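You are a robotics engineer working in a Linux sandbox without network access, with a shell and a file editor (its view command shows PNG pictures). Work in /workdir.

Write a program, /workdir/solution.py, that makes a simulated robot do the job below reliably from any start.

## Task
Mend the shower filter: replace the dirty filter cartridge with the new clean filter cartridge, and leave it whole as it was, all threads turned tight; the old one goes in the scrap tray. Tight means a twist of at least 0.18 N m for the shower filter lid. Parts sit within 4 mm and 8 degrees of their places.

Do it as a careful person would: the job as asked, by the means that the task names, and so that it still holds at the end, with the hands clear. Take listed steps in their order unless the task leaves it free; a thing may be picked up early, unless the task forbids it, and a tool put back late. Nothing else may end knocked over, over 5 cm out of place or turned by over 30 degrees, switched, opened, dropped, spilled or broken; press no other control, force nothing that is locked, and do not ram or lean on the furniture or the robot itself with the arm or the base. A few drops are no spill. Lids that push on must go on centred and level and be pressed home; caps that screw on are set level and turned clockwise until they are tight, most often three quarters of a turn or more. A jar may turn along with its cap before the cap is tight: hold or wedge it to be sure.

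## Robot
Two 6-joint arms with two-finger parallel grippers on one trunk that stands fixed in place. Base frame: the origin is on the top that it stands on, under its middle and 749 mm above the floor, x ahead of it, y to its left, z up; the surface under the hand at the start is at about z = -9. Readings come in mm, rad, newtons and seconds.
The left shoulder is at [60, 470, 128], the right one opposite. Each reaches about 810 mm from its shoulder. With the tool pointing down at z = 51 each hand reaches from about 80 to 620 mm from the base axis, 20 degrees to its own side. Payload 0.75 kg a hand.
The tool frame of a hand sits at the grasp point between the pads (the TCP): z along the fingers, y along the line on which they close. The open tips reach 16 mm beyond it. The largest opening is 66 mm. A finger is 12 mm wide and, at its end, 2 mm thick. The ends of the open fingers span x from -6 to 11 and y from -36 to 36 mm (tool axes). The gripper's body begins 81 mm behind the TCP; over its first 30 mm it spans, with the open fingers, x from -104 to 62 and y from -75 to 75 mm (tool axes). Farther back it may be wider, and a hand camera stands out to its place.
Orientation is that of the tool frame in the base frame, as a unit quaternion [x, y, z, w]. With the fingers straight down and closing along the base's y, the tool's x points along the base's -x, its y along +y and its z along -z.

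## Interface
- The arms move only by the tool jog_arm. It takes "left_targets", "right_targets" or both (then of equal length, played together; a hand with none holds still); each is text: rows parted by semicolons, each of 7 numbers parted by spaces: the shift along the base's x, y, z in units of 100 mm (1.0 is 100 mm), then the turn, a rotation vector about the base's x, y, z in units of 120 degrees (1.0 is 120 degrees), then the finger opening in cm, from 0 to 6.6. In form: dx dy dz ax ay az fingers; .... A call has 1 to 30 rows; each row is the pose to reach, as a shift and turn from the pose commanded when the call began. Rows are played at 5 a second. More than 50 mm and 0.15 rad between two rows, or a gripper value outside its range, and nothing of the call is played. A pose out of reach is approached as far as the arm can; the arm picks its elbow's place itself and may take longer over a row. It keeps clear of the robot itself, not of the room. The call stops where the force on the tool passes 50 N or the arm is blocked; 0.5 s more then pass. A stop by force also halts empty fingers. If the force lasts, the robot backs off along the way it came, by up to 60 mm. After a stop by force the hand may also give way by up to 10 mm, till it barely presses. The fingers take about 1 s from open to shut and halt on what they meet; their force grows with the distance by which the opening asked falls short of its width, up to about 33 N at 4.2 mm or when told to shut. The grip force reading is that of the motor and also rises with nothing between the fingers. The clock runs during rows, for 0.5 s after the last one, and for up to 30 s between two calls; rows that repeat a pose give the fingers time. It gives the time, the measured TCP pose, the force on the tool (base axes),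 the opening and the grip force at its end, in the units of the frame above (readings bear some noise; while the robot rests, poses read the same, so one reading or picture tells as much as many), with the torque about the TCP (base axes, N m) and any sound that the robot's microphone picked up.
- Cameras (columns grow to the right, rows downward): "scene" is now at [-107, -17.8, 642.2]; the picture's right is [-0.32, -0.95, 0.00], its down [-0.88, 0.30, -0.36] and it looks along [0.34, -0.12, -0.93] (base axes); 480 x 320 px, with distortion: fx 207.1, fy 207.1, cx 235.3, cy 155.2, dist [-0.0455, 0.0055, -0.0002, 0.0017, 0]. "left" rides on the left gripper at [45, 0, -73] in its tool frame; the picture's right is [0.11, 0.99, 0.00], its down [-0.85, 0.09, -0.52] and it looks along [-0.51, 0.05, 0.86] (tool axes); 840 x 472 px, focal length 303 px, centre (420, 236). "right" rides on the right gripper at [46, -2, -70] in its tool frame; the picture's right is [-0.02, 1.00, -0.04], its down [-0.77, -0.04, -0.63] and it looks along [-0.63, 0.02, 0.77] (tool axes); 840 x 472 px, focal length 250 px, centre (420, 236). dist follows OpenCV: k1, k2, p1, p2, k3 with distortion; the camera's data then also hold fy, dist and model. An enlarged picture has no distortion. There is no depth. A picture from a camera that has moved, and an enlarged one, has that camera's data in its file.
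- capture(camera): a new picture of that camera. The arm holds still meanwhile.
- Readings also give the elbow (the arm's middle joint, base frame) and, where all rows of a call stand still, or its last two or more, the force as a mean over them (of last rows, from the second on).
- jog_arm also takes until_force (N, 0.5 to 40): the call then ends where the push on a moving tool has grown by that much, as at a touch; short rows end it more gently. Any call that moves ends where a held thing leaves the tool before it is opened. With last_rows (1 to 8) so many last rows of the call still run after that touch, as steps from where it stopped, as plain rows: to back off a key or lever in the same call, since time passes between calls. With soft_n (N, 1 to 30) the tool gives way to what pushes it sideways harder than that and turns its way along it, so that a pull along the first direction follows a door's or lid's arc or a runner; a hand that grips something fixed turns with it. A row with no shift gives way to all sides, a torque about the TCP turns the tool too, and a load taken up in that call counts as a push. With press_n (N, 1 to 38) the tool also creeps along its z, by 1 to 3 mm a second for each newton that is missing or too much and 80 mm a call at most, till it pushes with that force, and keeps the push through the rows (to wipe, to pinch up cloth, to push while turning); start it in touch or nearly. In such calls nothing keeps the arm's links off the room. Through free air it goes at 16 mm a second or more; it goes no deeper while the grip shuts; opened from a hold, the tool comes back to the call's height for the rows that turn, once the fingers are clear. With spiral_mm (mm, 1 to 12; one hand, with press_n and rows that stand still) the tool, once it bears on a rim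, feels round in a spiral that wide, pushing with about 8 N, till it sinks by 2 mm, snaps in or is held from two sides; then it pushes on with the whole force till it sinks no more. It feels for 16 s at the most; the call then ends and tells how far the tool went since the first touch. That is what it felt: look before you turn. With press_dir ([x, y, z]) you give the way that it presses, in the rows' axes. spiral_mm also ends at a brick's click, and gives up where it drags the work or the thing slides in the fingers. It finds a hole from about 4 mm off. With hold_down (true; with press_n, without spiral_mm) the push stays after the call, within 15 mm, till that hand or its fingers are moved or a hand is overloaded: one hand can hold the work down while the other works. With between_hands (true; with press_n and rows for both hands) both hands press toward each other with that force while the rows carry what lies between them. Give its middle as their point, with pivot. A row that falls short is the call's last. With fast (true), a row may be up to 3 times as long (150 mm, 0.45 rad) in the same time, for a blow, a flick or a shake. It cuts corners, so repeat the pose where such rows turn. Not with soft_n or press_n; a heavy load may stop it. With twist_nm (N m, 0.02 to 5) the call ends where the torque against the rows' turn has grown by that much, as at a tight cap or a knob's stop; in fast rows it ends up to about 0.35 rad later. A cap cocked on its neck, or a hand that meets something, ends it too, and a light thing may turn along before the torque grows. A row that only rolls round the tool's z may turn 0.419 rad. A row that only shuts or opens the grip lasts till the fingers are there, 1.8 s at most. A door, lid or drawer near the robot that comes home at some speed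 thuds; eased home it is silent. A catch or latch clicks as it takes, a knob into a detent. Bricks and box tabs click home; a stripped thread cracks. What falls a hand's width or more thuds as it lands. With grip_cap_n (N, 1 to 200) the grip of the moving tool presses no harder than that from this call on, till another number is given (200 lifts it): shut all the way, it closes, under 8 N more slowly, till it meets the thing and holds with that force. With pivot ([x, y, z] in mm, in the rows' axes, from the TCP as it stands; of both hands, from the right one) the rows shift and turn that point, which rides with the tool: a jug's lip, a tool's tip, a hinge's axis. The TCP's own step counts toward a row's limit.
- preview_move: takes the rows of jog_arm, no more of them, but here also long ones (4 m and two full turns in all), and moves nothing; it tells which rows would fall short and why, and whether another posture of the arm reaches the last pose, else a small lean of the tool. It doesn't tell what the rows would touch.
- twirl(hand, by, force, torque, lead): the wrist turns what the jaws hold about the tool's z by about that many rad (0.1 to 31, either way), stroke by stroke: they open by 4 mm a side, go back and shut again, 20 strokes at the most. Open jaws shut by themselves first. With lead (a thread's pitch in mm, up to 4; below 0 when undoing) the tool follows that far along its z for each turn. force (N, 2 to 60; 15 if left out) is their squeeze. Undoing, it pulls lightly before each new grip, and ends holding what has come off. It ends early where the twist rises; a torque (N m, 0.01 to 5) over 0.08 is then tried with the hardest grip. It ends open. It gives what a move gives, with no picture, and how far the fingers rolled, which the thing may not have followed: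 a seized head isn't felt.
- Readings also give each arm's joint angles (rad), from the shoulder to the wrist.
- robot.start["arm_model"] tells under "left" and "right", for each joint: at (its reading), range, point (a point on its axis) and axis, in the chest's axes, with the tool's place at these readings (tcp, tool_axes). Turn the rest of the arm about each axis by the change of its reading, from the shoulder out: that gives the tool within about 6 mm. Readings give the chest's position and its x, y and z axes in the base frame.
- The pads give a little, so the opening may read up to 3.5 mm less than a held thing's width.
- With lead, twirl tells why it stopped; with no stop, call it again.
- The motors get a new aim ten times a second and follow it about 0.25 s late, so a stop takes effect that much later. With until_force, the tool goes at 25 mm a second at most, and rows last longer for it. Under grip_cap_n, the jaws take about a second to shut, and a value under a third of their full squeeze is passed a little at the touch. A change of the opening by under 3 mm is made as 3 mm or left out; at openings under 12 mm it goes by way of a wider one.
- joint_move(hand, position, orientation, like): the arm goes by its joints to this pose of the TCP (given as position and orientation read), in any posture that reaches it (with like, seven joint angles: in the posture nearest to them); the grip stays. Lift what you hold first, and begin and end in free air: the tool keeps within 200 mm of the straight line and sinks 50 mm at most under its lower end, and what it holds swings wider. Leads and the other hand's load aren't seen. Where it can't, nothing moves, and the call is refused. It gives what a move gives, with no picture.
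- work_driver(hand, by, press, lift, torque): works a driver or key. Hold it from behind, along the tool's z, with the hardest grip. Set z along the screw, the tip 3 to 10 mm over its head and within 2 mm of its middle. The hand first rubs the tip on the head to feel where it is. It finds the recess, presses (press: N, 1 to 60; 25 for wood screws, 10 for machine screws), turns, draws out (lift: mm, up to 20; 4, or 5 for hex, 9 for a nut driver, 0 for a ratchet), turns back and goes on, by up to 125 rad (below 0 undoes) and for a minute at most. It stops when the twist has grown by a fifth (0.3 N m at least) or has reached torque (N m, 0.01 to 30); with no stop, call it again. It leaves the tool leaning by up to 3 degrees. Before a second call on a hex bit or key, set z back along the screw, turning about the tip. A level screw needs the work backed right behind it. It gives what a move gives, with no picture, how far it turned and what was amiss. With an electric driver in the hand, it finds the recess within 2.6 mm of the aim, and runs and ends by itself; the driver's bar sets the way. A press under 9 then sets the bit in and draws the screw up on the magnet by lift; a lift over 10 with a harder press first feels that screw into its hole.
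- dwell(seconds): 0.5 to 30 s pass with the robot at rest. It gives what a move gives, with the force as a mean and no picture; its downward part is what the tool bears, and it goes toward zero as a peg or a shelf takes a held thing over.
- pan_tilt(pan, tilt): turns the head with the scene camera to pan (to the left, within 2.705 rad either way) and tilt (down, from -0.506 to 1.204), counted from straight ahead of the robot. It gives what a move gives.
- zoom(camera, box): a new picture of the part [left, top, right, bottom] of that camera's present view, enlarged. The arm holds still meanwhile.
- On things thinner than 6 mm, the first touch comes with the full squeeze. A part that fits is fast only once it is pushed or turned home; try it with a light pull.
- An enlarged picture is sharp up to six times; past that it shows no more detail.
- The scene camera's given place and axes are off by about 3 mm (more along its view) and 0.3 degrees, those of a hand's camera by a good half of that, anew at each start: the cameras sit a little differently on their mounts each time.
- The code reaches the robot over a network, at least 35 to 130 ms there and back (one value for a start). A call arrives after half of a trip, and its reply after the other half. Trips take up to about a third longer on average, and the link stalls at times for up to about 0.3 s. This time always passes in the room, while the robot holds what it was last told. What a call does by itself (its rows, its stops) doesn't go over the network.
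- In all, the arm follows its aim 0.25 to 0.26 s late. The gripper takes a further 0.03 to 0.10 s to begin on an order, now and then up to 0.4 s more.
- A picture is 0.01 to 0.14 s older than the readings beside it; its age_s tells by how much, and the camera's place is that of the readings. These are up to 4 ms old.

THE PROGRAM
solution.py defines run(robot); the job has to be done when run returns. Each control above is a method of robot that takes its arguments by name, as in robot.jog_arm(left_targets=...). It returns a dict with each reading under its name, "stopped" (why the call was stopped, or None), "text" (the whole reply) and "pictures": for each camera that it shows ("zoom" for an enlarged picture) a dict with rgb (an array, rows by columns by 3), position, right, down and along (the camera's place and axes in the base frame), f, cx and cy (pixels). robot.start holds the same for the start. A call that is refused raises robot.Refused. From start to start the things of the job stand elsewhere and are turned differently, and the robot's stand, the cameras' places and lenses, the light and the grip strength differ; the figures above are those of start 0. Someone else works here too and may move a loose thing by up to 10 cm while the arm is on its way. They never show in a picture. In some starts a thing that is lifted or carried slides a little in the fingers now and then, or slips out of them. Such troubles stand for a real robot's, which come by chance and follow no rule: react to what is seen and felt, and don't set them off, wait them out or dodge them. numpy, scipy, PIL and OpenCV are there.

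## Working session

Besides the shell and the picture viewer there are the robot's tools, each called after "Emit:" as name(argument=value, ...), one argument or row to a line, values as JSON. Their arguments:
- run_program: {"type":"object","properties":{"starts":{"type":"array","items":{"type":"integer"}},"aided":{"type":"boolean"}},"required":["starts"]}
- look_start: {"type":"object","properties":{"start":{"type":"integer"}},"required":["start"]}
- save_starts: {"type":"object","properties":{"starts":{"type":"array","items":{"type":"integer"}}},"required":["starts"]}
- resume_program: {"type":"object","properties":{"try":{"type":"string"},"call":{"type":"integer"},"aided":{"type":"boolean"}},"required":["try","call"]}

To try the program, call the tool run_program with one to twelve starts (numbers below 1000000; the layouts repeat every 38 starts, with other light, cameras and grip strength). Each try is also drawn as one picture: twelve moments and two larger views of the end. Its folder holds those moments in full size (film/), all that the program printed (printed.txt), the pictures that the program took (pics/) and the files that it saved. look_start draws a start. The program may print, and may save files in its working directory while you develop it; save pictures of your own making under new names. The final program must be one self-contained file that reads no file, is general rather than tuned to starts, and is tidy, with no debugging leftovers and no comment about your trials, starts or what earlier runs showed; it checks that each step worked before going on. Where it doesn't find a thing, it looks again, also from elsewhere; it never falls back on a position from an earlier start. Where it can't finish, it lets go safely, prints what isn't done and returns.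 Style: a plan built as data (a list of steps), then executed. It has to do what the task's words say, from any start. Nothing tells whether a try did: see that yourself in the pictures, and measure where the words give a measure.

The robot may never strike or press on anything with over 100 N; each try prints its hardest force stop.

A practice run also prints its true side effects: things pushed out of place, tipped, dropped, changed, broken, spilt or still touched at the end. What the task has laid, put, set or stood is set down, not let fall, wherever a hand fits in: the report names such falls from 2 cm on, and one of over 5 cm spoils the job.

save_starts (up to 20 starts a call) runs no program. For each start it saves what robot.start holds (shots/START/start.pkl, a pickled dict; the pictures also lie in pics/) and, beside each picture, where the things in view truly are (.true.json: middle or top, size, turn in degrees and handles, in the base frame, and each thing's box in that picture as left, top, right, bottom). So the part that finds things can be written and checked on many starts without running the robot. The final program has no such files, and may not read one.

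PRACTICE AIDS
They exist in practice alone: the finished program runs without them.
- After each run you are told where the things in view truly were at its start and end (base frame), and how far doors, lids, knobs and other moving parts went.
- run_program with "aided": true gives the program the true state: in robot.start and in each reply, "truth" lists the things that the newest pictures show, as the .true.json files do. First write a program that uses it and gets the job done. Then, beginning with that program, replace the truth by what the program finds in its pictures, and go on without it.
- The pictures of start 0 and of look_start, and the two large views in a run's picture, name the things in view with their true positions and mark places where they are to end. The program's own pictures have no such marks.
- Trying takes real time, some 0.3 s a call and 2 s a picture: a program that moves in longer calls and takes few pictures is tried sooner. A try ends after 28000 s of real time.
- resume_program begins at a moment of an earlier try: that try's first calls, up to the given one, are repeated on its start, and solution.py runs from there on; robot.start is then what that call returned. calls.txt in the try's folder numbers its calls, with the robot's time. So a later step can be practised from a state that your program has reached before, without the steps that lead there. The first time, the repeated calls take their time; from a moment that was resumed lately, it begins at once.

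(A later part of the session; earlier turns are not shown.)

```bash
cd /workdir && cat src/e_arm.py src/f_scene.py
```

```text
# ---------------------------------------------------------------- the arms

WIDE_OPEN = 66.0
PAD = np.array([2.5, 0.0, 6.0])         # middle of the finger pads, in the tool frame
POSE_WEIGHT = np.array([1, 1, 1, 200, 200, 200.0])
FRICTION = np.radians([0.33, 0.46, 0.45, 0.17, 0.15, 0.27])     # how far a joint trails its aim
LINK_BOXES = (                          # (link, spans along its x, y, z); link 6 is the tool
    (1, (-25, 80), (-52, 52), (0, 325)),
    (2, (-25, 200), (-52, 52), (-24, 24)),
    (3, (0, 115), (-42, 42), (-47, 25)),
    (6, (-36, 24), (-30, 30), (-220, -100)),
    (6, (-27, 27), (-75, 75), (-102, -70)),
    (6, (-58, -27), (-25, 25), (-136, -100)),
    (6, (-110, -58), (-25, 25), (-136, -90)))
CAMERA_BOX = ((27, 62), (-9, 9), (-92, -70))
FINGER_SLICES = ((8.5, 5, 16, 4), (12, 12, 4, -12), (17, 22, -12, -30), (25, 33, -30, -70))   # half width, depth, z


def sag(joints):
    """How far gravity draws the soft joints from their aims."""
    frames = link_frames("right", np.r_[0, joints[1:]])
    upper, fore = (frames[2].p - frames[1].p)[0] / 300, (frames[4].p - frames[2].p)[0] / 300
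    hand = frames[6].R[:, 2]
    moment = np.cross(hand, -UP)
    return np.radians([0, 0.1 + 0.5 * upper + 0.31 * fore + 0.06 * hand[0], 0.1 + 0.79 * fore + 0.16 * hand[0],
                       0.75 * moment @ frames[3].R[:, 0], 0.1 * moment @ frames[4].R[:, 1], 0])


def joint_steps(side, joints, pose):
    """The small joint changes that take the tool to a nearby pose."""
    slopes, here = jacobian(side, joints) * POSE_WEIGHT[:, None], forward(side, joints)
    miss = np.r_[pose.p - here.p, turn_vector(pose.R @ here.R.T)] * POSE_WEIGHT
    return np.linalg.solve(slopes.T @ slopes + 100 * np.eye(6), slopes.T @ miss)


class Arm:
    """One arm, moved by true (calibrated) poses."""

    def __init__(self, rig, side):
        self.rig, self.side = rig, side
        self.opening = WIDE_OPEN
        self.take(rig.robot.start)
        self.aim = forward(side, self.joints - sag(self.joints))    # the pose last commanded, as far as known
        self.aim_checks = 1

    def take(self, readings):
        def read(name):
            return np.array(readings[f"{self.side}_{name}"], float)
        joints = read("joint angles")[[0, 1, 3, 4, 5, 6]] * ([-1, 1, 1, -1, 1, -1] if self.side == "left" else 1)
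        self.joints = joints + joint_steps(self.side, joints, Pose(read("position"), forward(self.side, joints).R))
        self.width = float(read("gripper_width"))
        self.twist = float(-read("wrist_torque") @ self.pose.R[:, 2])

    @property
    def pose(self):
        return self.pose_at(self.joints)

    def pose_at(self, joints):
        return self.rig.calibration.frames(self.side, joints)[-1]

    def solve(self, pose, near=None):
        return self.rig.calibration.solve(self.side, pose, near)

    def solids(self, joints=None, opening=None):
        """Boxes round the arm: the upper arm first, the camera last."""
        frames = self.rig.calibration.frames(self.side, self.joints if joints is None else joints)
        gap = (self.width if opening is None else opening) / 2
        return ([Solid.box(frames[link], *spans) for link, *spans in LINK_BOXES]
                + [Solid.box(frames[6], (PAD[0] - half, PAD[0] + half), (sign * gap, sign * (gap + depth)), span)
                   for half, depth, *span in FINGER_SLICES for sign in (-1, 1)]
                + [Solid.box(frames[6], *CAMERA_BOX)])

    def play(self, aims, **options):
        """Command these poses, one a row."""
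        for first in range(0, len(aims), 30):
            rows = aims[first:first + 30]
            numbers = [(*(aim.p - self.aim.p) / 100, *np.degrees(turn_vector(aim.R @ self.aim.R.T)) / 120,
                        self.opening / 10) for aim in rows]
            text = ";".join(" ".join(f"{v:.6f}" for v in row) for row in numbers)
            reply = self.rig.call("jog_arm", **{f"{self.side}_targets": text}, **options)
            self.aim = rows[-1]
            hindrance = reply["stopped"] or next((key for key in reply if "out of reach" in key), None)
            if hindrance:
                self.aim, self.aim_checks = forward(self.side, self.joints), 0
                raise Trouble(f"the {self.side} arm was held up: {hindrance}")

    def follow(self, path, touching=False):
        """Go through joint angles, one set a row, leading each joint by its friction and sag."""
        previous, slack, aims = self.joints, np.zeros(6), []
        moves = np.abs(np.array(path) - previous).max(0) > 0.001
        for joints in path:
            slack = np.clip(slack + 8 * (joints - previous) * moves, -FRICTION, FRICTION)
            aims.append(forward(self.side, joints + slack - sag(joints)))
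            previous = joints
        self.play(aims + aims[-1:])
        if not touching:
            lead = joint_steps(self.side, self.joints, self.aim) + sag(self.joints)
            excess = lead - np.where(np.abs(slack) < FRICTION, np.clip(lead, -FRICTION, FRICTION), slack)
            self.aim_checks += 1
            amended = self.joints - np.clip(excess, -0.015, 0.015) * max(0.3, 1 / self.aim_checks)
            self.aim = forward(self.side, amended) @ forward(self.side, self.joints).inverse() @ self.aim

    def line(self, goal, step=10.0, touching=False):
        start, path = self.pose, [self.joints]
        distance, angle = start.gap(goal)
        count = max(1, math.ceil(distance / step), math.ceil(angle / 0.1))
        for share in np.arange(1, count + 1) / count:
            path.append(self.solve(start.toward(goal, share), path[-1]))
            if path[-1] is None:
                raise Trouble(f"the {self.side} arm cannot reach that far")
        self.follow(path[1:], touching)

    def settle(self, goal, within=1.0, point=PAD, height_within=1.5):
        """Go to a nearby pose, and creep on until this point of the tool is in its place."""
        for attempt in range(8):
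            miss, leeway = self.pose.apply(point) - goal.apply(point), 1 + 0.1 * attempt
            if (length(miss[:2]) < within * leeway and abs(miss[2]) < height_within * leeway
                    and self.pose.gap(goal)[1] < 0.012 * leeway):
                return
            self.line(goal, step=6.0)
        if self.pose.gap(goal)[0] > 4 * max(within, height_within):
            raise Trouble(f"the {self.side} hand does not come to its place")

    def bear(self, shift=ORIGIN):
        """Lean on what the hand touches as if to move by this shift; with none, ease off."""
        self.line(self.pose.shifted(shift), step=4.0, touching=True)

    def roll(self, angle, rise=0.0, step=0.4):
        """Roll the hand about its own axis."""
        count = max(1, math.ceil(abs(angle) / step))
        self.play([Pose(self.aim.p + share * rise * UP, self.aim.R @ about(2, share * angle))
                   for share in np.arange(1, count + 1) / count])

    def fingers(self, opening):
        if opening != self.opening:
            self.opening = opening
            self.play([self.aim] * 3)


class Rig:
    """The robot with its arms, its cameras and their calibration."""

    def __init__(self, robot):
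        self.robot = robot
        self.calibration = Calibration()
        self.arms = {side: Arm(self, side) for side in SIDES}
        self.lenses = {name: View(picture, name) for name, picture in robot.start["pictures"].items()}
        self.mounts = {side: forward(side, arm.joints).inverse() @ self.lenses[side].read_pose
                       for side, arm in self.arms.items()}

    def call(self, control, **arguments):
        try:
            reply = getattr(self.robot, control)(**arguments)
        except self.robot.Refused as refusal:
            raise Trouble(f"the robot refused {control}: {refusal}") from refusal
        if "left_position" in reply:
            for arm in self.arms.values():
                arm.take(reply)
        return reply

    def turn_head(self, pan, tilt):
        self.call("pan_tilt", pan=pan, tilt=tilt)
        self.lenses["scene"] = View(self.call("capture", camera="scene")["pictures"]["scene"], "scene")

    def lens(self, camera):
        """The camera's full view as it stands now (its picture is an old one)."""
        lens = self.lenses[camera]
        if camera != "scene":
            lens.joints = self.arms[camera].joints
            lens.read_pose = forward(camera, lens.joints) @ self.mounts[camera]
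        return lens

    def picture(self, camera, points, margin=0.0):
        """A new picture, enlarged on these points and `margin` mm around them."""
        lens = self.lens(camera)
        seen = self.calibration.camera_pose(lens).inverse().apply(np.reshape(points, (-1, 3)))
        pixels, border = lens.pixels(seen), margin * lens.f / np.maximum(seen[:, 2:], 30)
        low, high = np.clip([(pixels - border).min(0), (pixels + border).max(0)], 0, lens.size)
        finest = max(1 / 6, lens.f / max(seen[:, 2].mean(), 30) / 3.5)
        half = lens.size / 2 * min(1.0, max(finest, *((high - low) / lens.size)))
        middle = np.clip((low + high) / 2, half, lens.size - half)
        if camera != "scene" and half[0] > 0.45 * lens.size[0]:
            picture = self.call("capture", camera=camera)["pictures"][camera]
        else:
            box = [int(v) for v in (*middle - half, *middle + half)]
            picture = self.call("zoom", camera=camera, box=box)["pictures"]["zoom"]
        return View(picture, camera, lens.joints)


# --------------------------------------------------------------- the scene

BASE = Pose(ORIGIN, np.eye(3))
ROBOT_BODY = [Solid.rod((0, 0, -20), (0, 0, 20), 57), Solid.rod((0, 0, 20), (-80, 0, 380), 28),
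              *(Solid.box(BASE, (-120, 155), (sign * 365, sign * 575), (-20, 25)) for sign in (-1, 1)),
              *(Solid.rod((60, sign * 470, 25), (60, sign * 470, 165), 85) for sign in (-1, 1))]
CELL = 3.0
MAP = lattice(np.arange(-120, 520, CELL), np.arange(-480, 480, CELL))
WORKSPACE = lattice((-80, 480), (-400, 400))
TRAY_FLOOR, TRAY_RIM = 4.0, 32.0
GOOD_FIT = 0.45


def on_map(layer, points):
    """A layer over MAP, read at these points."""
    cells = (np.asarray(points)[..., 1::-1] - MAP[0, 0, 1::-1]) / CELL
    return sample(layer.astype(np.float32), cells[(None,) * (3 - cells.ndim)]).reshape(cells.shape[:-1])


def biggest_patch(mask, worth=True):
    labels = cv2.connectedComponents(mask.astype(np.uint8))[1]
    return mask & (labels == np.bincount(labels[mask & worth], minlength=1).argmax())


def broad_parts(mask, width):
    disc = cv2.getStructuringElement(cv2.MORPH_ELLIPSE, (int(width / CELL) | 1,) * 2)
    return cv2.morphologyEx(mask.astype(np.uint8), cv2.MORPH_OPEN, disc) > 0


@dataclass(eq=False)
class Part:
    """A part and its whereabouts: at a site, in the housing, lying, in a hand, or unknown."""
    name: str
    shape: Shape
    fitted: bool = False    # it sits in or on the housing
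    raised: float = 0.0     # height of its foot over the table, at scale 1
    site: int = None        # the calibration's site where it stands
    body: Body = None       # how it lies, or how it sits in the tool's frame
    hand: Arm = None

    @property
    def known(self):
        return self.fitted or self.site is not None or self.body is not None


class Scene:
    """What is where, as the cameras show it."""

    def __init__(self, rig):
        self.rig, self.calibration = rig, rig.calibration
        self.housing = Part("filter", CLOSED_FILTER)
        self.lid = Part("lid", LID, True, LID_SEAT)
        self.dirty = Part("dirty cartridge", CARTRIDGE, True, FLOOR_H)
        self.clean = Part("clean cartridge", CARTRIDGE)
        self.parts = (self.housing, self.clean, self.dirty, self.lid)
        self.inland = None      # over MAP: the distance to the end of the free table top
        self.tray = None
        self.boards = []

    def body(self, part):
        if part.body is not None:
            return part.body.moved(part.hand.pose) if part.hand else part.body
        body = self.calibration.standing(part.shape, self.whole(part).site, part.raised)
        if part.shape is CLOSED_FILTER:
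            return replace(body, play=(self.lid.raised - LID_SEAT) * body.scale)
        return body

    def whole(self, part):
        return self.housing if part.fitted else part

    def note(self, part, fitted=False, raised=0.0, site=None, body=None, hand=None):
        """Record a part's new whereabouts."""
        part.fitted, part.raised, part.site, part.body, part.hand = fitted, raised, site, body, hand
        self.housing.shape = (CLOSED_FILTER if self.lid.fitted else
                              OPEN_FILTER if self.clean.fitted or self.dirty.fitted else EMPTY_HOUSING)

    def note_standing(self, part, foot):
        self.note(part, raised=TRAY_FLOOR * self.in_tray(foot), site=self.calibration.new_site(foot))

    def in_tray(self, point, margin=0.0):
        return bool(self.tray and np.all(np.abs(self.tray.pose.inverse().apply(point))[:2]
                                         < self.tray.half[:2] - margin))

    def ground(self, point):
        """The point of the table or of the tray's floor under this one."""
        return np.r_[point[:2], self.calibration.table + TRAY_FLOOR * self.in_tray(point)]

    def solids(self, but=()):
        """Everything that stands on the table, bar the tray."""
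        loose = [part for part in self.parts if part.known and not (part.fitted or part.hand or part in but)]
        return ROBOT_BODY + self.boards + [solid for part in loose for solid in self.body(part).solids()]

    def tray_walls(self):
        if self.tray is None:
            return []
        x, y, z = self.tray.half
        return [Solid.box(self.tray.pose, *spans, (-z, z)) for sign in (-1, 1)
                for spans in (((sign * x, sign * (x - 10)), (-y, y)), ((-x, x), (sign * y, sign * (y - 10))))]

    def view(self, camera, points, margin=0.0, of=None):
        """A new picture that knows what may hide the part it is taken of."""
        view = self.rig.picture(camera, points, margin)
        view.to_camera = self.calibration.camera_pose(view).inverse()
        solids = self.solids(but=(of,)) + (self.tray_walls() if of else [])
        for side, arm in self.rig.arms.items():
            solids += arm.solids()[len(LINK_BOXES):-1] if side == camera else arm.solids()
        for part in self.parts:
            solids += self.body(part).solids() if part.hand and part is not of else []
        view.blockers = [solid.moved(view.to_camera) for solid in solids]
        return view

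    def glance(self, camera, part, body, reach):
        """Look for the part within `reach` mm of this body. Gives the view and the fit, if it is a good one."""
        view = self.view(camera, [body.foot, body.top], body.radius + reach, part)
        fit = view.search(body.moved(view.to_camera), reach)
        return view, fit if fit and fit.quality > GOOD_FIT else None

    def sight(self, camera, part, reach=6.0):
        """Look at a part where it should be, and learn from it; tells whether it is there."""
        part, calibration = self.whole(part), self.calibration
        body = self.body(part)
        view, fit = self.glance(camera, part, body, min(60, reach + 2.5 * calibration.doubt(self.rig.lens(camera), body)))
        if fit is None:
            return False
        if part.body is not None:
            part.body = fit.body.moved(view.to_camera.inverse())
            return True
        sighting = Sighting(camera, view.joints, view.read_pose, fit, part.site, part.raised)
        if calibration.surprise(sighting) > 5:
            sighting.site = calibration.new_site(body.foot)
            if calibration.surprise(sighting) > 6:
                return False
        part.site = sighting.site
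        calibration.add(sighting)
        if part.shape is CLOSED_FILTER and fit.play_sd < 0.7:
            self.lid.raised = LID_SEAT + fit.body.play / fit.body.scale
        return True

    def expect(self, camera, part):
        if not (self.sight(camera, part) or self.sight(camera, part, 20.0)):
            raise Trouble(f"the {part.name} is not where it was")

    def check_grip(self, part):
        """Measure how a held part sits in the fingers."""
        arm, body = part.hand, self.body(part)
        if arm.width < 8:
            self.note(part)
            raise Trouble(f"the {part.name} has left the fingers")
        view = self.view(arm.side, [body.foot, body.top], body.radius + 25, part)
        to_camera = view.to_camera @ arm.pose
        swung = [part.body.moved(to_camera @ BASE.turned(about(1, angle), PAD)) for angle in np.arange(-30, 31) / 35]
        slid = lattice(np.arange(-6, 7, 1.5), np.arange(-6, 16, 3)).reshape(-1, 3)[:, [0, 2, 1]]
        fit = view.fit(view.scan(view.edge_field(2.5), swung, slid @ to_camera.R.T)[1])
        if fit and fit.quality > GOOD_FIT:
            part.body = fit.body.moved(to_camera.inverse())

    def contrast(self, view, height=0.0):
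        """Over MAP: -1 where the bare table shows, 1 where something else does, 0 where nothing shows."""
        points = view.to_camera.apply(MAP + (self.calibration.table + height) * UP)
        shown = view.shows(points)
        colour = sample(cv2.GaussianBlur(view.rgb, (0, 0), 1.2), view.pixels(points)) + 4
        colour /= colour.sum(2, keepdims=True)
        if self.tray is None:
            table = shown & (np.abs(MAP[..., 0] - 90) < 90) & (np.abs(MAP[..., 1]) < 300)
        else:
            table = shown & (self.inland > 10) & (self.tray.distance(MAP) > 20)
        if table.sum() < 500:
            return np.zeros(shown.shape)
        bare = np.median(colour[table], 0)
        return shown * np.sign(np.linalg.norm(colour - bare, axis=2) - 0.02 - 0.17 * length(bare - 1 / 3))

    def map_table(self, view):
        """Find the table's top, and a board that leans on it."""
        contrast = self.contrast(view)
        bare = biggest_patch(broad_parts(contrast < 0, 15))
        if not bare.any():
            raise Trouble("the table is not in sight")
        hull = cv2.convexHull(np.argwhere(bare.T).astype(np.int32))
        top = cv2.fillConvexPoly(np.zeros(bare.shape, np.uint8), hull, 1) > 0
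        covered = broad_parts(contrast > 0, 80)
        labels = cv2.connectedComponents(covered.astype(np.uint8))[1]
        outlying = covered & np.isin(labels, np.flatnonzero(np.bincount(labels[covered], minlength=1) * CELL ** 2 > 3e4))
        outlying |= covered & np.isin(labels, labels[-1])
        board = biggest_patch(outlying, top)
        self.boards = []
        if broad_parts(board & top, 45).any():
            rim = MAP[board & (cv2.dilate(bare.astype(np.uint8), np.ones((5, 5))) > 0)]
            normals = np.array([heading(angle) for angle in np.radians(np.arange(360))])
            depths = rim @ normals.T - np.percentile(MAP[board][::7] @ normals.T, 2, axis=0)
            best = (np.abs(depths) < 8).sum(0).argmax()
            foot = rim[np.abs(depths[:, best]) < 8]
            frame = Pose(foot.mean(0) + self.calibration.table * UP, about(2, math.radians(best)))
            ends = (foot - frame.p) @ frame.R[:, 1]
            leaning = Pose(frame.p, frame.R @ about(1, math.radians(28)))
            self.boards = [Solid.box(leaning, (-4, 170), (ends.min() - 40, ends.max() + 40), (0, 340))]
            top &= ~board
        self.inland = CELL * cv2.distanceTransform(np.pad(top, 1).astype(np.uint8), cv2.DIST_L2, 5)[1:-1, 1:-1]

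    def find_tray(self, view):
        """Lay a rectangle on what is not bare table; tells whether the tray was seen."""
        signs = np.minimum(self.contrast(view), self.contrast(view, TRAY_RIM - 4)) * (self.inland > 0) - 0.1
        sizes = ([np.round(2 * self.tray.half[:2] / CELL).astype(int)] if self.tray else
                 [(a, b) for a in range(39, 64, 2) for b in range(33, a + 1, 2) if b > 0.7 * a])
        sheet = lattice(*[np.arange(-480, 480, CELL)] * 2)
        best = (-math.inf,)
        for yaw in np.radians(np.arange(0, 180, 4)):
            points = Pose(WORKSPACE.mean((0, 1)), about(2, yaw)).apply(sheet)
            turned = on_map(signs, points)
            for size in sizes:
                sums = cv2.boxFilter(turned, -1, (int(size[1]), int(size[0])), normalize=False)
                if sums.max() > best[0]:
                    best = sums.max(), size, yaw, points.reshape(-1, 3)[sums.argmax()]
        score, size, yaw, middle = best
        if score < (0.3 if self.tray else 0.65) * size[0] * size[1]:
            return False
        level = (self.calibration.table + TRAY_RIM / 2) * UP
        if self.tray is None or signs[self.tray.distance(MAP + level) < 0].sum() < 0.88 * score:
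            self.tray = Solid(Pose(middle + level, about(2, yaw)), np.r_[np.array(size) * CELL, TRAY_RIM] / 2)
        return True

    def looks_dirty(self, view, body):
        """Whether a cartridge's pleats are brown."""
        facing = unit(np.cross(body.axis, np.cross(body.axis, body.middle))) * body.radius
        points = np.array([[body.at(height) + turn(swing * body.axis) @ facing for height in range(68, 86, 2)]
                           for swing in (-0.6, -0.3, 0, 0.3, 0.6)])
        red, green, blue = sample(view.rgb, view.pixels(points)).mean((0, 1))
        return red > 1.3 * green and red > 1.6 * blue

    def find(self, camera, part):
        """Search the table for a part, standing or lying; tells whether it was found."""
        self.note(part)
        if part is not self.housing and self.housing.site is not None and self.find_in_housing(camera, part):
            return True
        view = self.view(camera, WORKSPACE, of=part)
        edges, others = view.edge_field(1.0 if camera == "scene" else 2.5), self.solids()
        scales = [self.calibration.scale] if self.calibration.sightings else [0.92, 0.97, 1.03, 1.08]
        shifts = lattice(*[np.arange(-21, 22, 3)] * 2).reshape(-1, 3) @ view.to_camera.R.T
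        cells = MAP[::15, ::15][cv2.dilate(self.inland, np.ones((15, 15)))[::15, ::15] > 0]
        lying = [heading(angle) for angle in np.radians(np.arange(0, 180 if part.shape is CARTRIDGE else 360, 10))]
        for axes in ([UP], lying)[:1 if part is self.housing else 2]:
            found = [view.scan(edges, [Body(part.shape, self.ground(cell) + (1 - axis[2]) * scale * part.shape.radius * UP,
                                            axis, scale).moved(view.to_camera)
                                       for axis in axes for scale in scales], shifts) for cell in cells]
            bodies = [body.moved(view.to_camera.inverse()) for score, body in sorted(found, key=lambda f: -f[0])
                      if score > 0.25]
            bodies = [body for body in bodies if on_map(self.inland, body.middle) > 0
                      and min(solid.distance(body.middle[None])[0] for solid in others) > 8]
            if any(self.confirm(camera, part, body) for body in bodies[:3]):
                return True
        return False

    def confirm(self, camera, part, body):
        """Take a close look at what may be the part, and note it if it is."""
        view, fit = self.glance(camera, part, body, 8.0)
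        if fit is None or fit.quality < 0.45:
            return False
        if part.shape is CARTRIDGE and self.looks_dirty(view, fit.body) != (part is self.dirty):
            return False
        if body.axis[2] < 0.5:
            self.note(part, body=body)
            return True
        self.calibration.x[Calibration.SCALE] = body.scale
        self.note_standing(part, body.foot)
        if not self.sight(camera, part):
            self.note(part)
        return part.known

    def find_in_housing(self, camera, part):
        """Look whether the part sits in or on the housing, and note how."""
        if self.lid.fitted or part.shape is CARTRIDGE and self.housing.shape is not EMPTY_HOUSING:
            return False
        housing = self.body(self.housing)
        seat = FLOOR_H if part.shape is CARTRIDGE else HOUSING_H - 4
        self.note(part, True, seat)
        view, fit = self.glance(camera, self.housing, self.body(self.housing), 8.0)
        self.note(part)
        view.blockers += [solid.moved(view.to_camera) for solid in housing.solids()]
        view.blockers.append(Solid.rod(housing.foot, housing.at(COLLAR_LOW), housing.radius).moved(view.to_camera))
        upper = view.search(replace(housing, shape=part.shape, foot=housing.at(seat)).moved(view.to_camera), 16)
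        if upper is None or upper.quality < GOOD_FIT:
            return False
        if fit and length(view.pixels(fit.body.top) - view.pixels(upper.body.top)) < 2 * view.f / fit.body.top[2]:
            self.note(part, True, (FLOOR_H if part.shape is CARTRIDGE else LID_SEAT) + fit.body.play / housing.scale)
        else:
            self.note(part, body=upper.body.moved(view.to_camera.inverse()))
        return True

    def review(self):
        """Look whether things are where they were, and follow those that are not; tells whether any had moved."""
        view, tray = self.view("scene", WORKSPACE), self.tray
        arms = [solid for arm in self.rig.arms.values() for solid in arm.solids()]
        edges, moved = view.edge_field(1.0), False
        shifts = lattice(*[np.arange(-4, 5, 2)] * 2).reshape(-1, 3) @ view.to_camera.R.T
        for part in self.parts:
            if part.known and not (part.fitted or part.hand):
                view.blockers = [solid.moved(view.to_camera) for solid in arms + self.solids(but=(part,))]
                body = self.body(part).moved(view.to_camera)
                shown = view.shows(body.outline(ORIGIN)[0]).mean()
                if shown > 0.8 and view.scan(edges, [body], shifts)[0] < 0.3 and not self.sight("scene", part):
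                    moved = True
                    if not self.find("scene", part):
                        raise Trouble(f"the {part.name} is gone")
        view.blockers = [solid.moved(view.to_camera) for solid in arms + self.solids()]
        self.find_tray(view)
        return moved or self.tray is not tray
```

```bash
cd /workdir && cat src/g_plan.py
```

```text
# ---------------------------------------------------------------- planning

MAST_ROOM = [Solid.rod((0, 0, -20), (0, 0, 45), 64), Solid.rod((0, 0, 45), (0, 0, 110), 54),
             Solid.rod((-8, 0, 105), (-82, 0, 600), 42)]
MARGIN = 6.0            # the least room that a hand keeps at work
STAND_OFF = 45.0        # how far short of a grip the hand stops to look
NIPPLE_OPENING = 38.0


def grip_on(body, tilt=0.0):
    """How a body sits in the tool's frame when it is taken at its top, the fingers tilted by so many degrees."""
    bite = 11.0 * body.scale if body.shape is not CARTRIDGE else 23.0 if body.axis[2] > 0.5 else 52.0
    sin, cos = math.sin(math.radians(tilt)), math.cos(math.radians(tilt))
    axis = np.array([-sin, 0, -cos])
    depth = bite - 10 * cos - 7 * abs(sin)
    return replace(body, foot=PAD - axis * (length(body.top - body.foot) - depth), axis=axis)


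def opening_for(shape):
    return 58.0 if shape is CARTRIDGE else NIPPLE_OPENING


def stance(held, body, azimuth):
    """The tool's pose that puts what it holds in the place of this body."""
    axes = tool_axes(azimuth, 90)
    axes = turn_onto(axes @ held.axis, body.axis) @ axes
    return Pose(body.foot - axes @ held.foot, axes)


def side_grip(housing, axes):
    return Pose(housing.foot + max(50 * housing.scale, 49.5) * UP - axes @ (PAD + 2 * UP), axes)


@dataclass
class Hold:
    """One hand holds the housing from the side; the other turns the lid from above, between two azimuths."""
    holder: Arm
    axes: np.ndarray
    turner: Arm
    least: float
    most: float


@dataclass
class Transfer:
    """How an arm takes a part in order to bring it to a place."""
    arm: Arm
    tilt: float
    azimuth: float
    place: np.ndarray


class Planner:
    """Finds postures and ways that keep clear of the scene."""

    def __init__(self, scene):
        self.scene, self.arms, self.calibration = scene, scene.rig.arms, scene.calibration

    def obstacles(self, but=(), arm=None):
        """What is in the way; if an arm is given, the other arm is among it."""
        solids = MAST_ROOM + self.scene.solids(but) + self.scene.tray_walls()
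        return solids + (self.arms[OTHER[arm.side]].solids() if arm else [])

    def clearance(self, solids, obstacles):
        """The room (mm, up to 40) between these solids and the obstacles or the table."""
        points = np.vstack([solid.skin() for solid in solids])
        room = min(40.0, points[:, 2].min() - self.calibration.table + 2)
        low, high = points.min(0), points.max(0)
        for solid in obstacles:
            extent = np.abs(solid.pose.R) @ solid.half + max(room, 0)
            if np.all(solid.pose.p + extent > low) and np.all(solid.pose.p - extent < high):
                room = min(room, solid.distance(points).min())
        return room

    def room_at(self, arm, pose, opening, obstacles):
        joints = arm.solve(pose)
        return -math.inf if joints is None else self.clearance(arm.solids(joints, opening)[1:], obstacles)

    def route(self, arm, goal, margin=18.0):
        """Joint angles, a set for each row, along a clear and low way to the goal; None if there is none."""
        obstacles, start, end = self.obstacles(arm=arm), arm.joints, arm.solve(goal)
        if end is None:
            return None
        load = [solid for part in self.scene.parts if part.hand is arm for solid in part.body.solids()]

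        def room(joints):
            pose = arm.pose_at(joints)
            return self.clearance(arm.solids(joints)[1:] + [solid.moved(pose) for solid in load], obstacles)

        def is_clear(joints):
            here = arm.pose_at(joints).p
            return room(joints) > min(margin, *(spare - 3 + 0.12 * length(here - p) for p, spare in ends))

        def rows(first, last):
            distance, angle = arm.pose_at(first).gap(arm.pose_at(last))
            count = math.ceil(max(1, distance / 22, angle / 0.1, np.abs(last - first).max() / 0.11))
            return list(np.linspace(first, last, count + 1)[1:])

        ends = [(arm.pose.p, room(start)), (goal.p, room(end))]
        if ends[1][1] < 0:
            return None
        for vias in self.detours(arm.pose, goal):
            corners = [start, *map(arm.solve, vias), end]
            if all(joints is not None for joints in corners) and all(map(is_clear, corners[1:-1])):
                path = [joints for pair in itertools.pairwise(corners) for joints in rows(*pair)]
                if all(map(is_clear, path[::4] + path[2::4] + path[1::2])):
                    return path
        return None

    @staticmethod
    def detours(start, goal):
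        """Lists of poses to pass on the way, the short and low ones first."""
        random, ways = np.random.default_rng(0), [(0, [])]
        for spread, rise in itertools.product((0, 0, 40, 40, 80, 80, 150), [8, 12, 25, 50, 80, 120, 160, 220] * 6):
            shifts = np.c_[random.normal(0, spread, (2, 2)), rise * random.uniform(0.6, 1, 2)]
            turned = random.choice([0, 0, 0.5, 1]), random.choice([1, 1, 0.5, 0])
            vias = [Pose(end.p + shift, start.toward(goal, share).R)
                    for end, shift, share in zip((start, goal), shifts, sorted(turned))]
            way = sum(length(b.p - a.p) for a, b in itertools.pairwise([start, *vias, goal]))
            ways.append((way + 2 * rise, vias))
        return [vias for _, vias in sorted(ways, key=lambda way: way[0])]

    def headroom(self, body):
        """How far a body has to rise to be clear of what it stands in."""
        scene, rim = self.scene, self.calibration.table + TRAY_RIM * self.scene.in_tray(body.foot)
        if body.shape in (CARTRIDGE, LID):
            housing = scene.body(scene.housing)
            if length((body.foot - housing.foot)[:2]) < 20:
                rim = housing.at(HOUSING_H if body.shape is CARTRIDGE else FLOOR_H + CARTRIDGE_H)[2]
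        return max(0.0, rim + 14 + body.radius * length(body.axis[:2]) - body.foot[2])

    def azimuth_for(self, arm, held, body, obstacles):
        """An azimuth at which the arm can take or leave what it holds in the place of this body; or None."""
        if body.axis[2] < 0.5:
            along = math.atan2(body.axis[1], body.axis[0])
            azimuths = [along, along + math.pi]
        else:
            azimuths = bearing(arm.side, body.foot) + 0.35 * np.array(sorted(range(-9, 10), key=abs))
        rise = (self.headroom(body) + 8) * UP
        for azimuth in azimuths:
            pose = stance(held, body, azimuth)
            if all(self.room_at(arm, stop, opening_for(body.shape), obstacles) > MARGIN
                   for stop in (pose.shifted(rise), pose, pose.backed(STAND_OFF))) and abs(arm.solve(pose)[4]) > 0.2:
                return azimuth
        return None

    def transfer(self, part, places, tilts, start=None, sides=SIDES):
        """The first way to bring the part to one of the places with a single grip; or None."""
        start, obstacles = start or self.scene.body(part), self.obstacles(but=(part, self.scene.housing))
        housing = self.scene.body(self.scene.housing)

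        def azimuth(side, tilt, body):
            near = part is self.scene.housing or length((body.foot - housing.foot)[:2]) < 20
            return self.azimuth_for(self.arms[side], grip_on(start, tilt), body,
                                    obstacles + ([] if near else housing.solids()))

        takes = functools.cache(lambda side, tilt: azimuth(side, tilt, start))
        sides = sorted(sides, key=lambda side: length(start.foot - SHOULDER[side]))
        for tilt, side, place in itertools.product(tilts, sides, places):
            if takes(side, tilt) is not None and azimuth(side, tilt, replace(start, foot=place, axis=UP)) is not None:
                return Transfer(self.arms[side], tilt, takes(side, tilt), place)
        return None

    def spots(self, part, near, keep_free=(), room=35.0):
        """Free places on the table for the part, the nearest first."""
        points = MAP[::6, ::6].reshape(-1, 3)
        radius = part.shape.radius * self.calibration.scale
        points = points[(on_map(self.scene.inland, points) > radius + room) & (points[:, 0] > 0)]
        points = points + self.calibration.table * UP
        for solid, height in itertools.product([self.scene.tray, *self.obstacles(but=(part,)), *keep_free], (10, 70)):
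            points = points[solid.distance(points + height * UP) > radius + room]
        return sorted(points, key=lambda point: length(point - near))

    def hold(self, housing=None, but=()):
        """The best way to hold the housing and turn its lid; or None."""
        scene, best = self.scene, (0, None)
        housing = replace(housing or scene.body(scene.housing), shape=CLOSED_FILTER, play=0.0)
        obstacles = self.obstacles(but=(scene.housing, *but))
        for side, turner in self.arms.items():
            azimuths = bearing(side, housing.foot) + np.linspace(-2.7, 2.7, 19)
            poses = [stance(grip_on(housing), housing, azimuth) for azimuth in azimuths]
            if turner.solve(poses[9].backed(65)) is None:
                continue
            postures = [turner.solids(turner.solve(pose), NIPPLE_OPENING)[1:]
                        if self.room_at(turner, pose, NIPPLE_OPENING, obstacles) > MARGIN else None for pose in poses]
            for ease, axes, solids in self.side_grips(self.arms[OTHER[side]], housing, obstacles)[:4]:
                marks = "".join("x" if posture and self.clearance(posture, solids) > MARGIN else " "
                                for posture in postures)
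                run = max(marks.split(), key=len, default="")
                if len(run) > 6 and ease + len(run) > best[0]:
                    first = marks.index(run)
                    best = ease + len(run), Hold(self.arms[OTHER[side]], axes, turner,
                                                 azimuths[first], azimuths[first + len(run) - 1])
        return best[1]

    def side_grips(self, arm, housing, obstacles):
        """Ways to take the housing from the side, the easiest first: (ease, tool axes, the arm's solids)."""
        grips = []
        for swing in np.arange(-1.35, 1.4, 0.15):
            axes = tool_axes(bearing(arm.side, housing.foot) + swing, 14)
            pose = side_grip(housing, axes)
            stops = [pose, pose.backed(STAND_OFF), pose.backed(STAND_OFF).shifted(30 * UP)]
            path = [arm.solve(stop) for stop in stops]
            if any(joints is None or abs(joints[4]) < 0.2 or abs(joints[3] - path[0][3]) > 1 for joints in path):
                continue
            if min(self.room_at(arm, stop, WIDE_OPEN, obstacles) for stop in stops) > MARGIN:
                points = np.vstack([solid.skin() for joints in path[:2] for solid in arm.solids(joints, WIDE_OPEN)[3:]])
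                room = min(solid.distance(points).min() for solid in obstacles)
                grips.append((0.5 * min(room, 25) + 10 - 4 * abs(swing), axes, arm.solids(path[0], WIDE_OPEN)))
        return sorted(grips, key=lambda grip: -grip[0])
```

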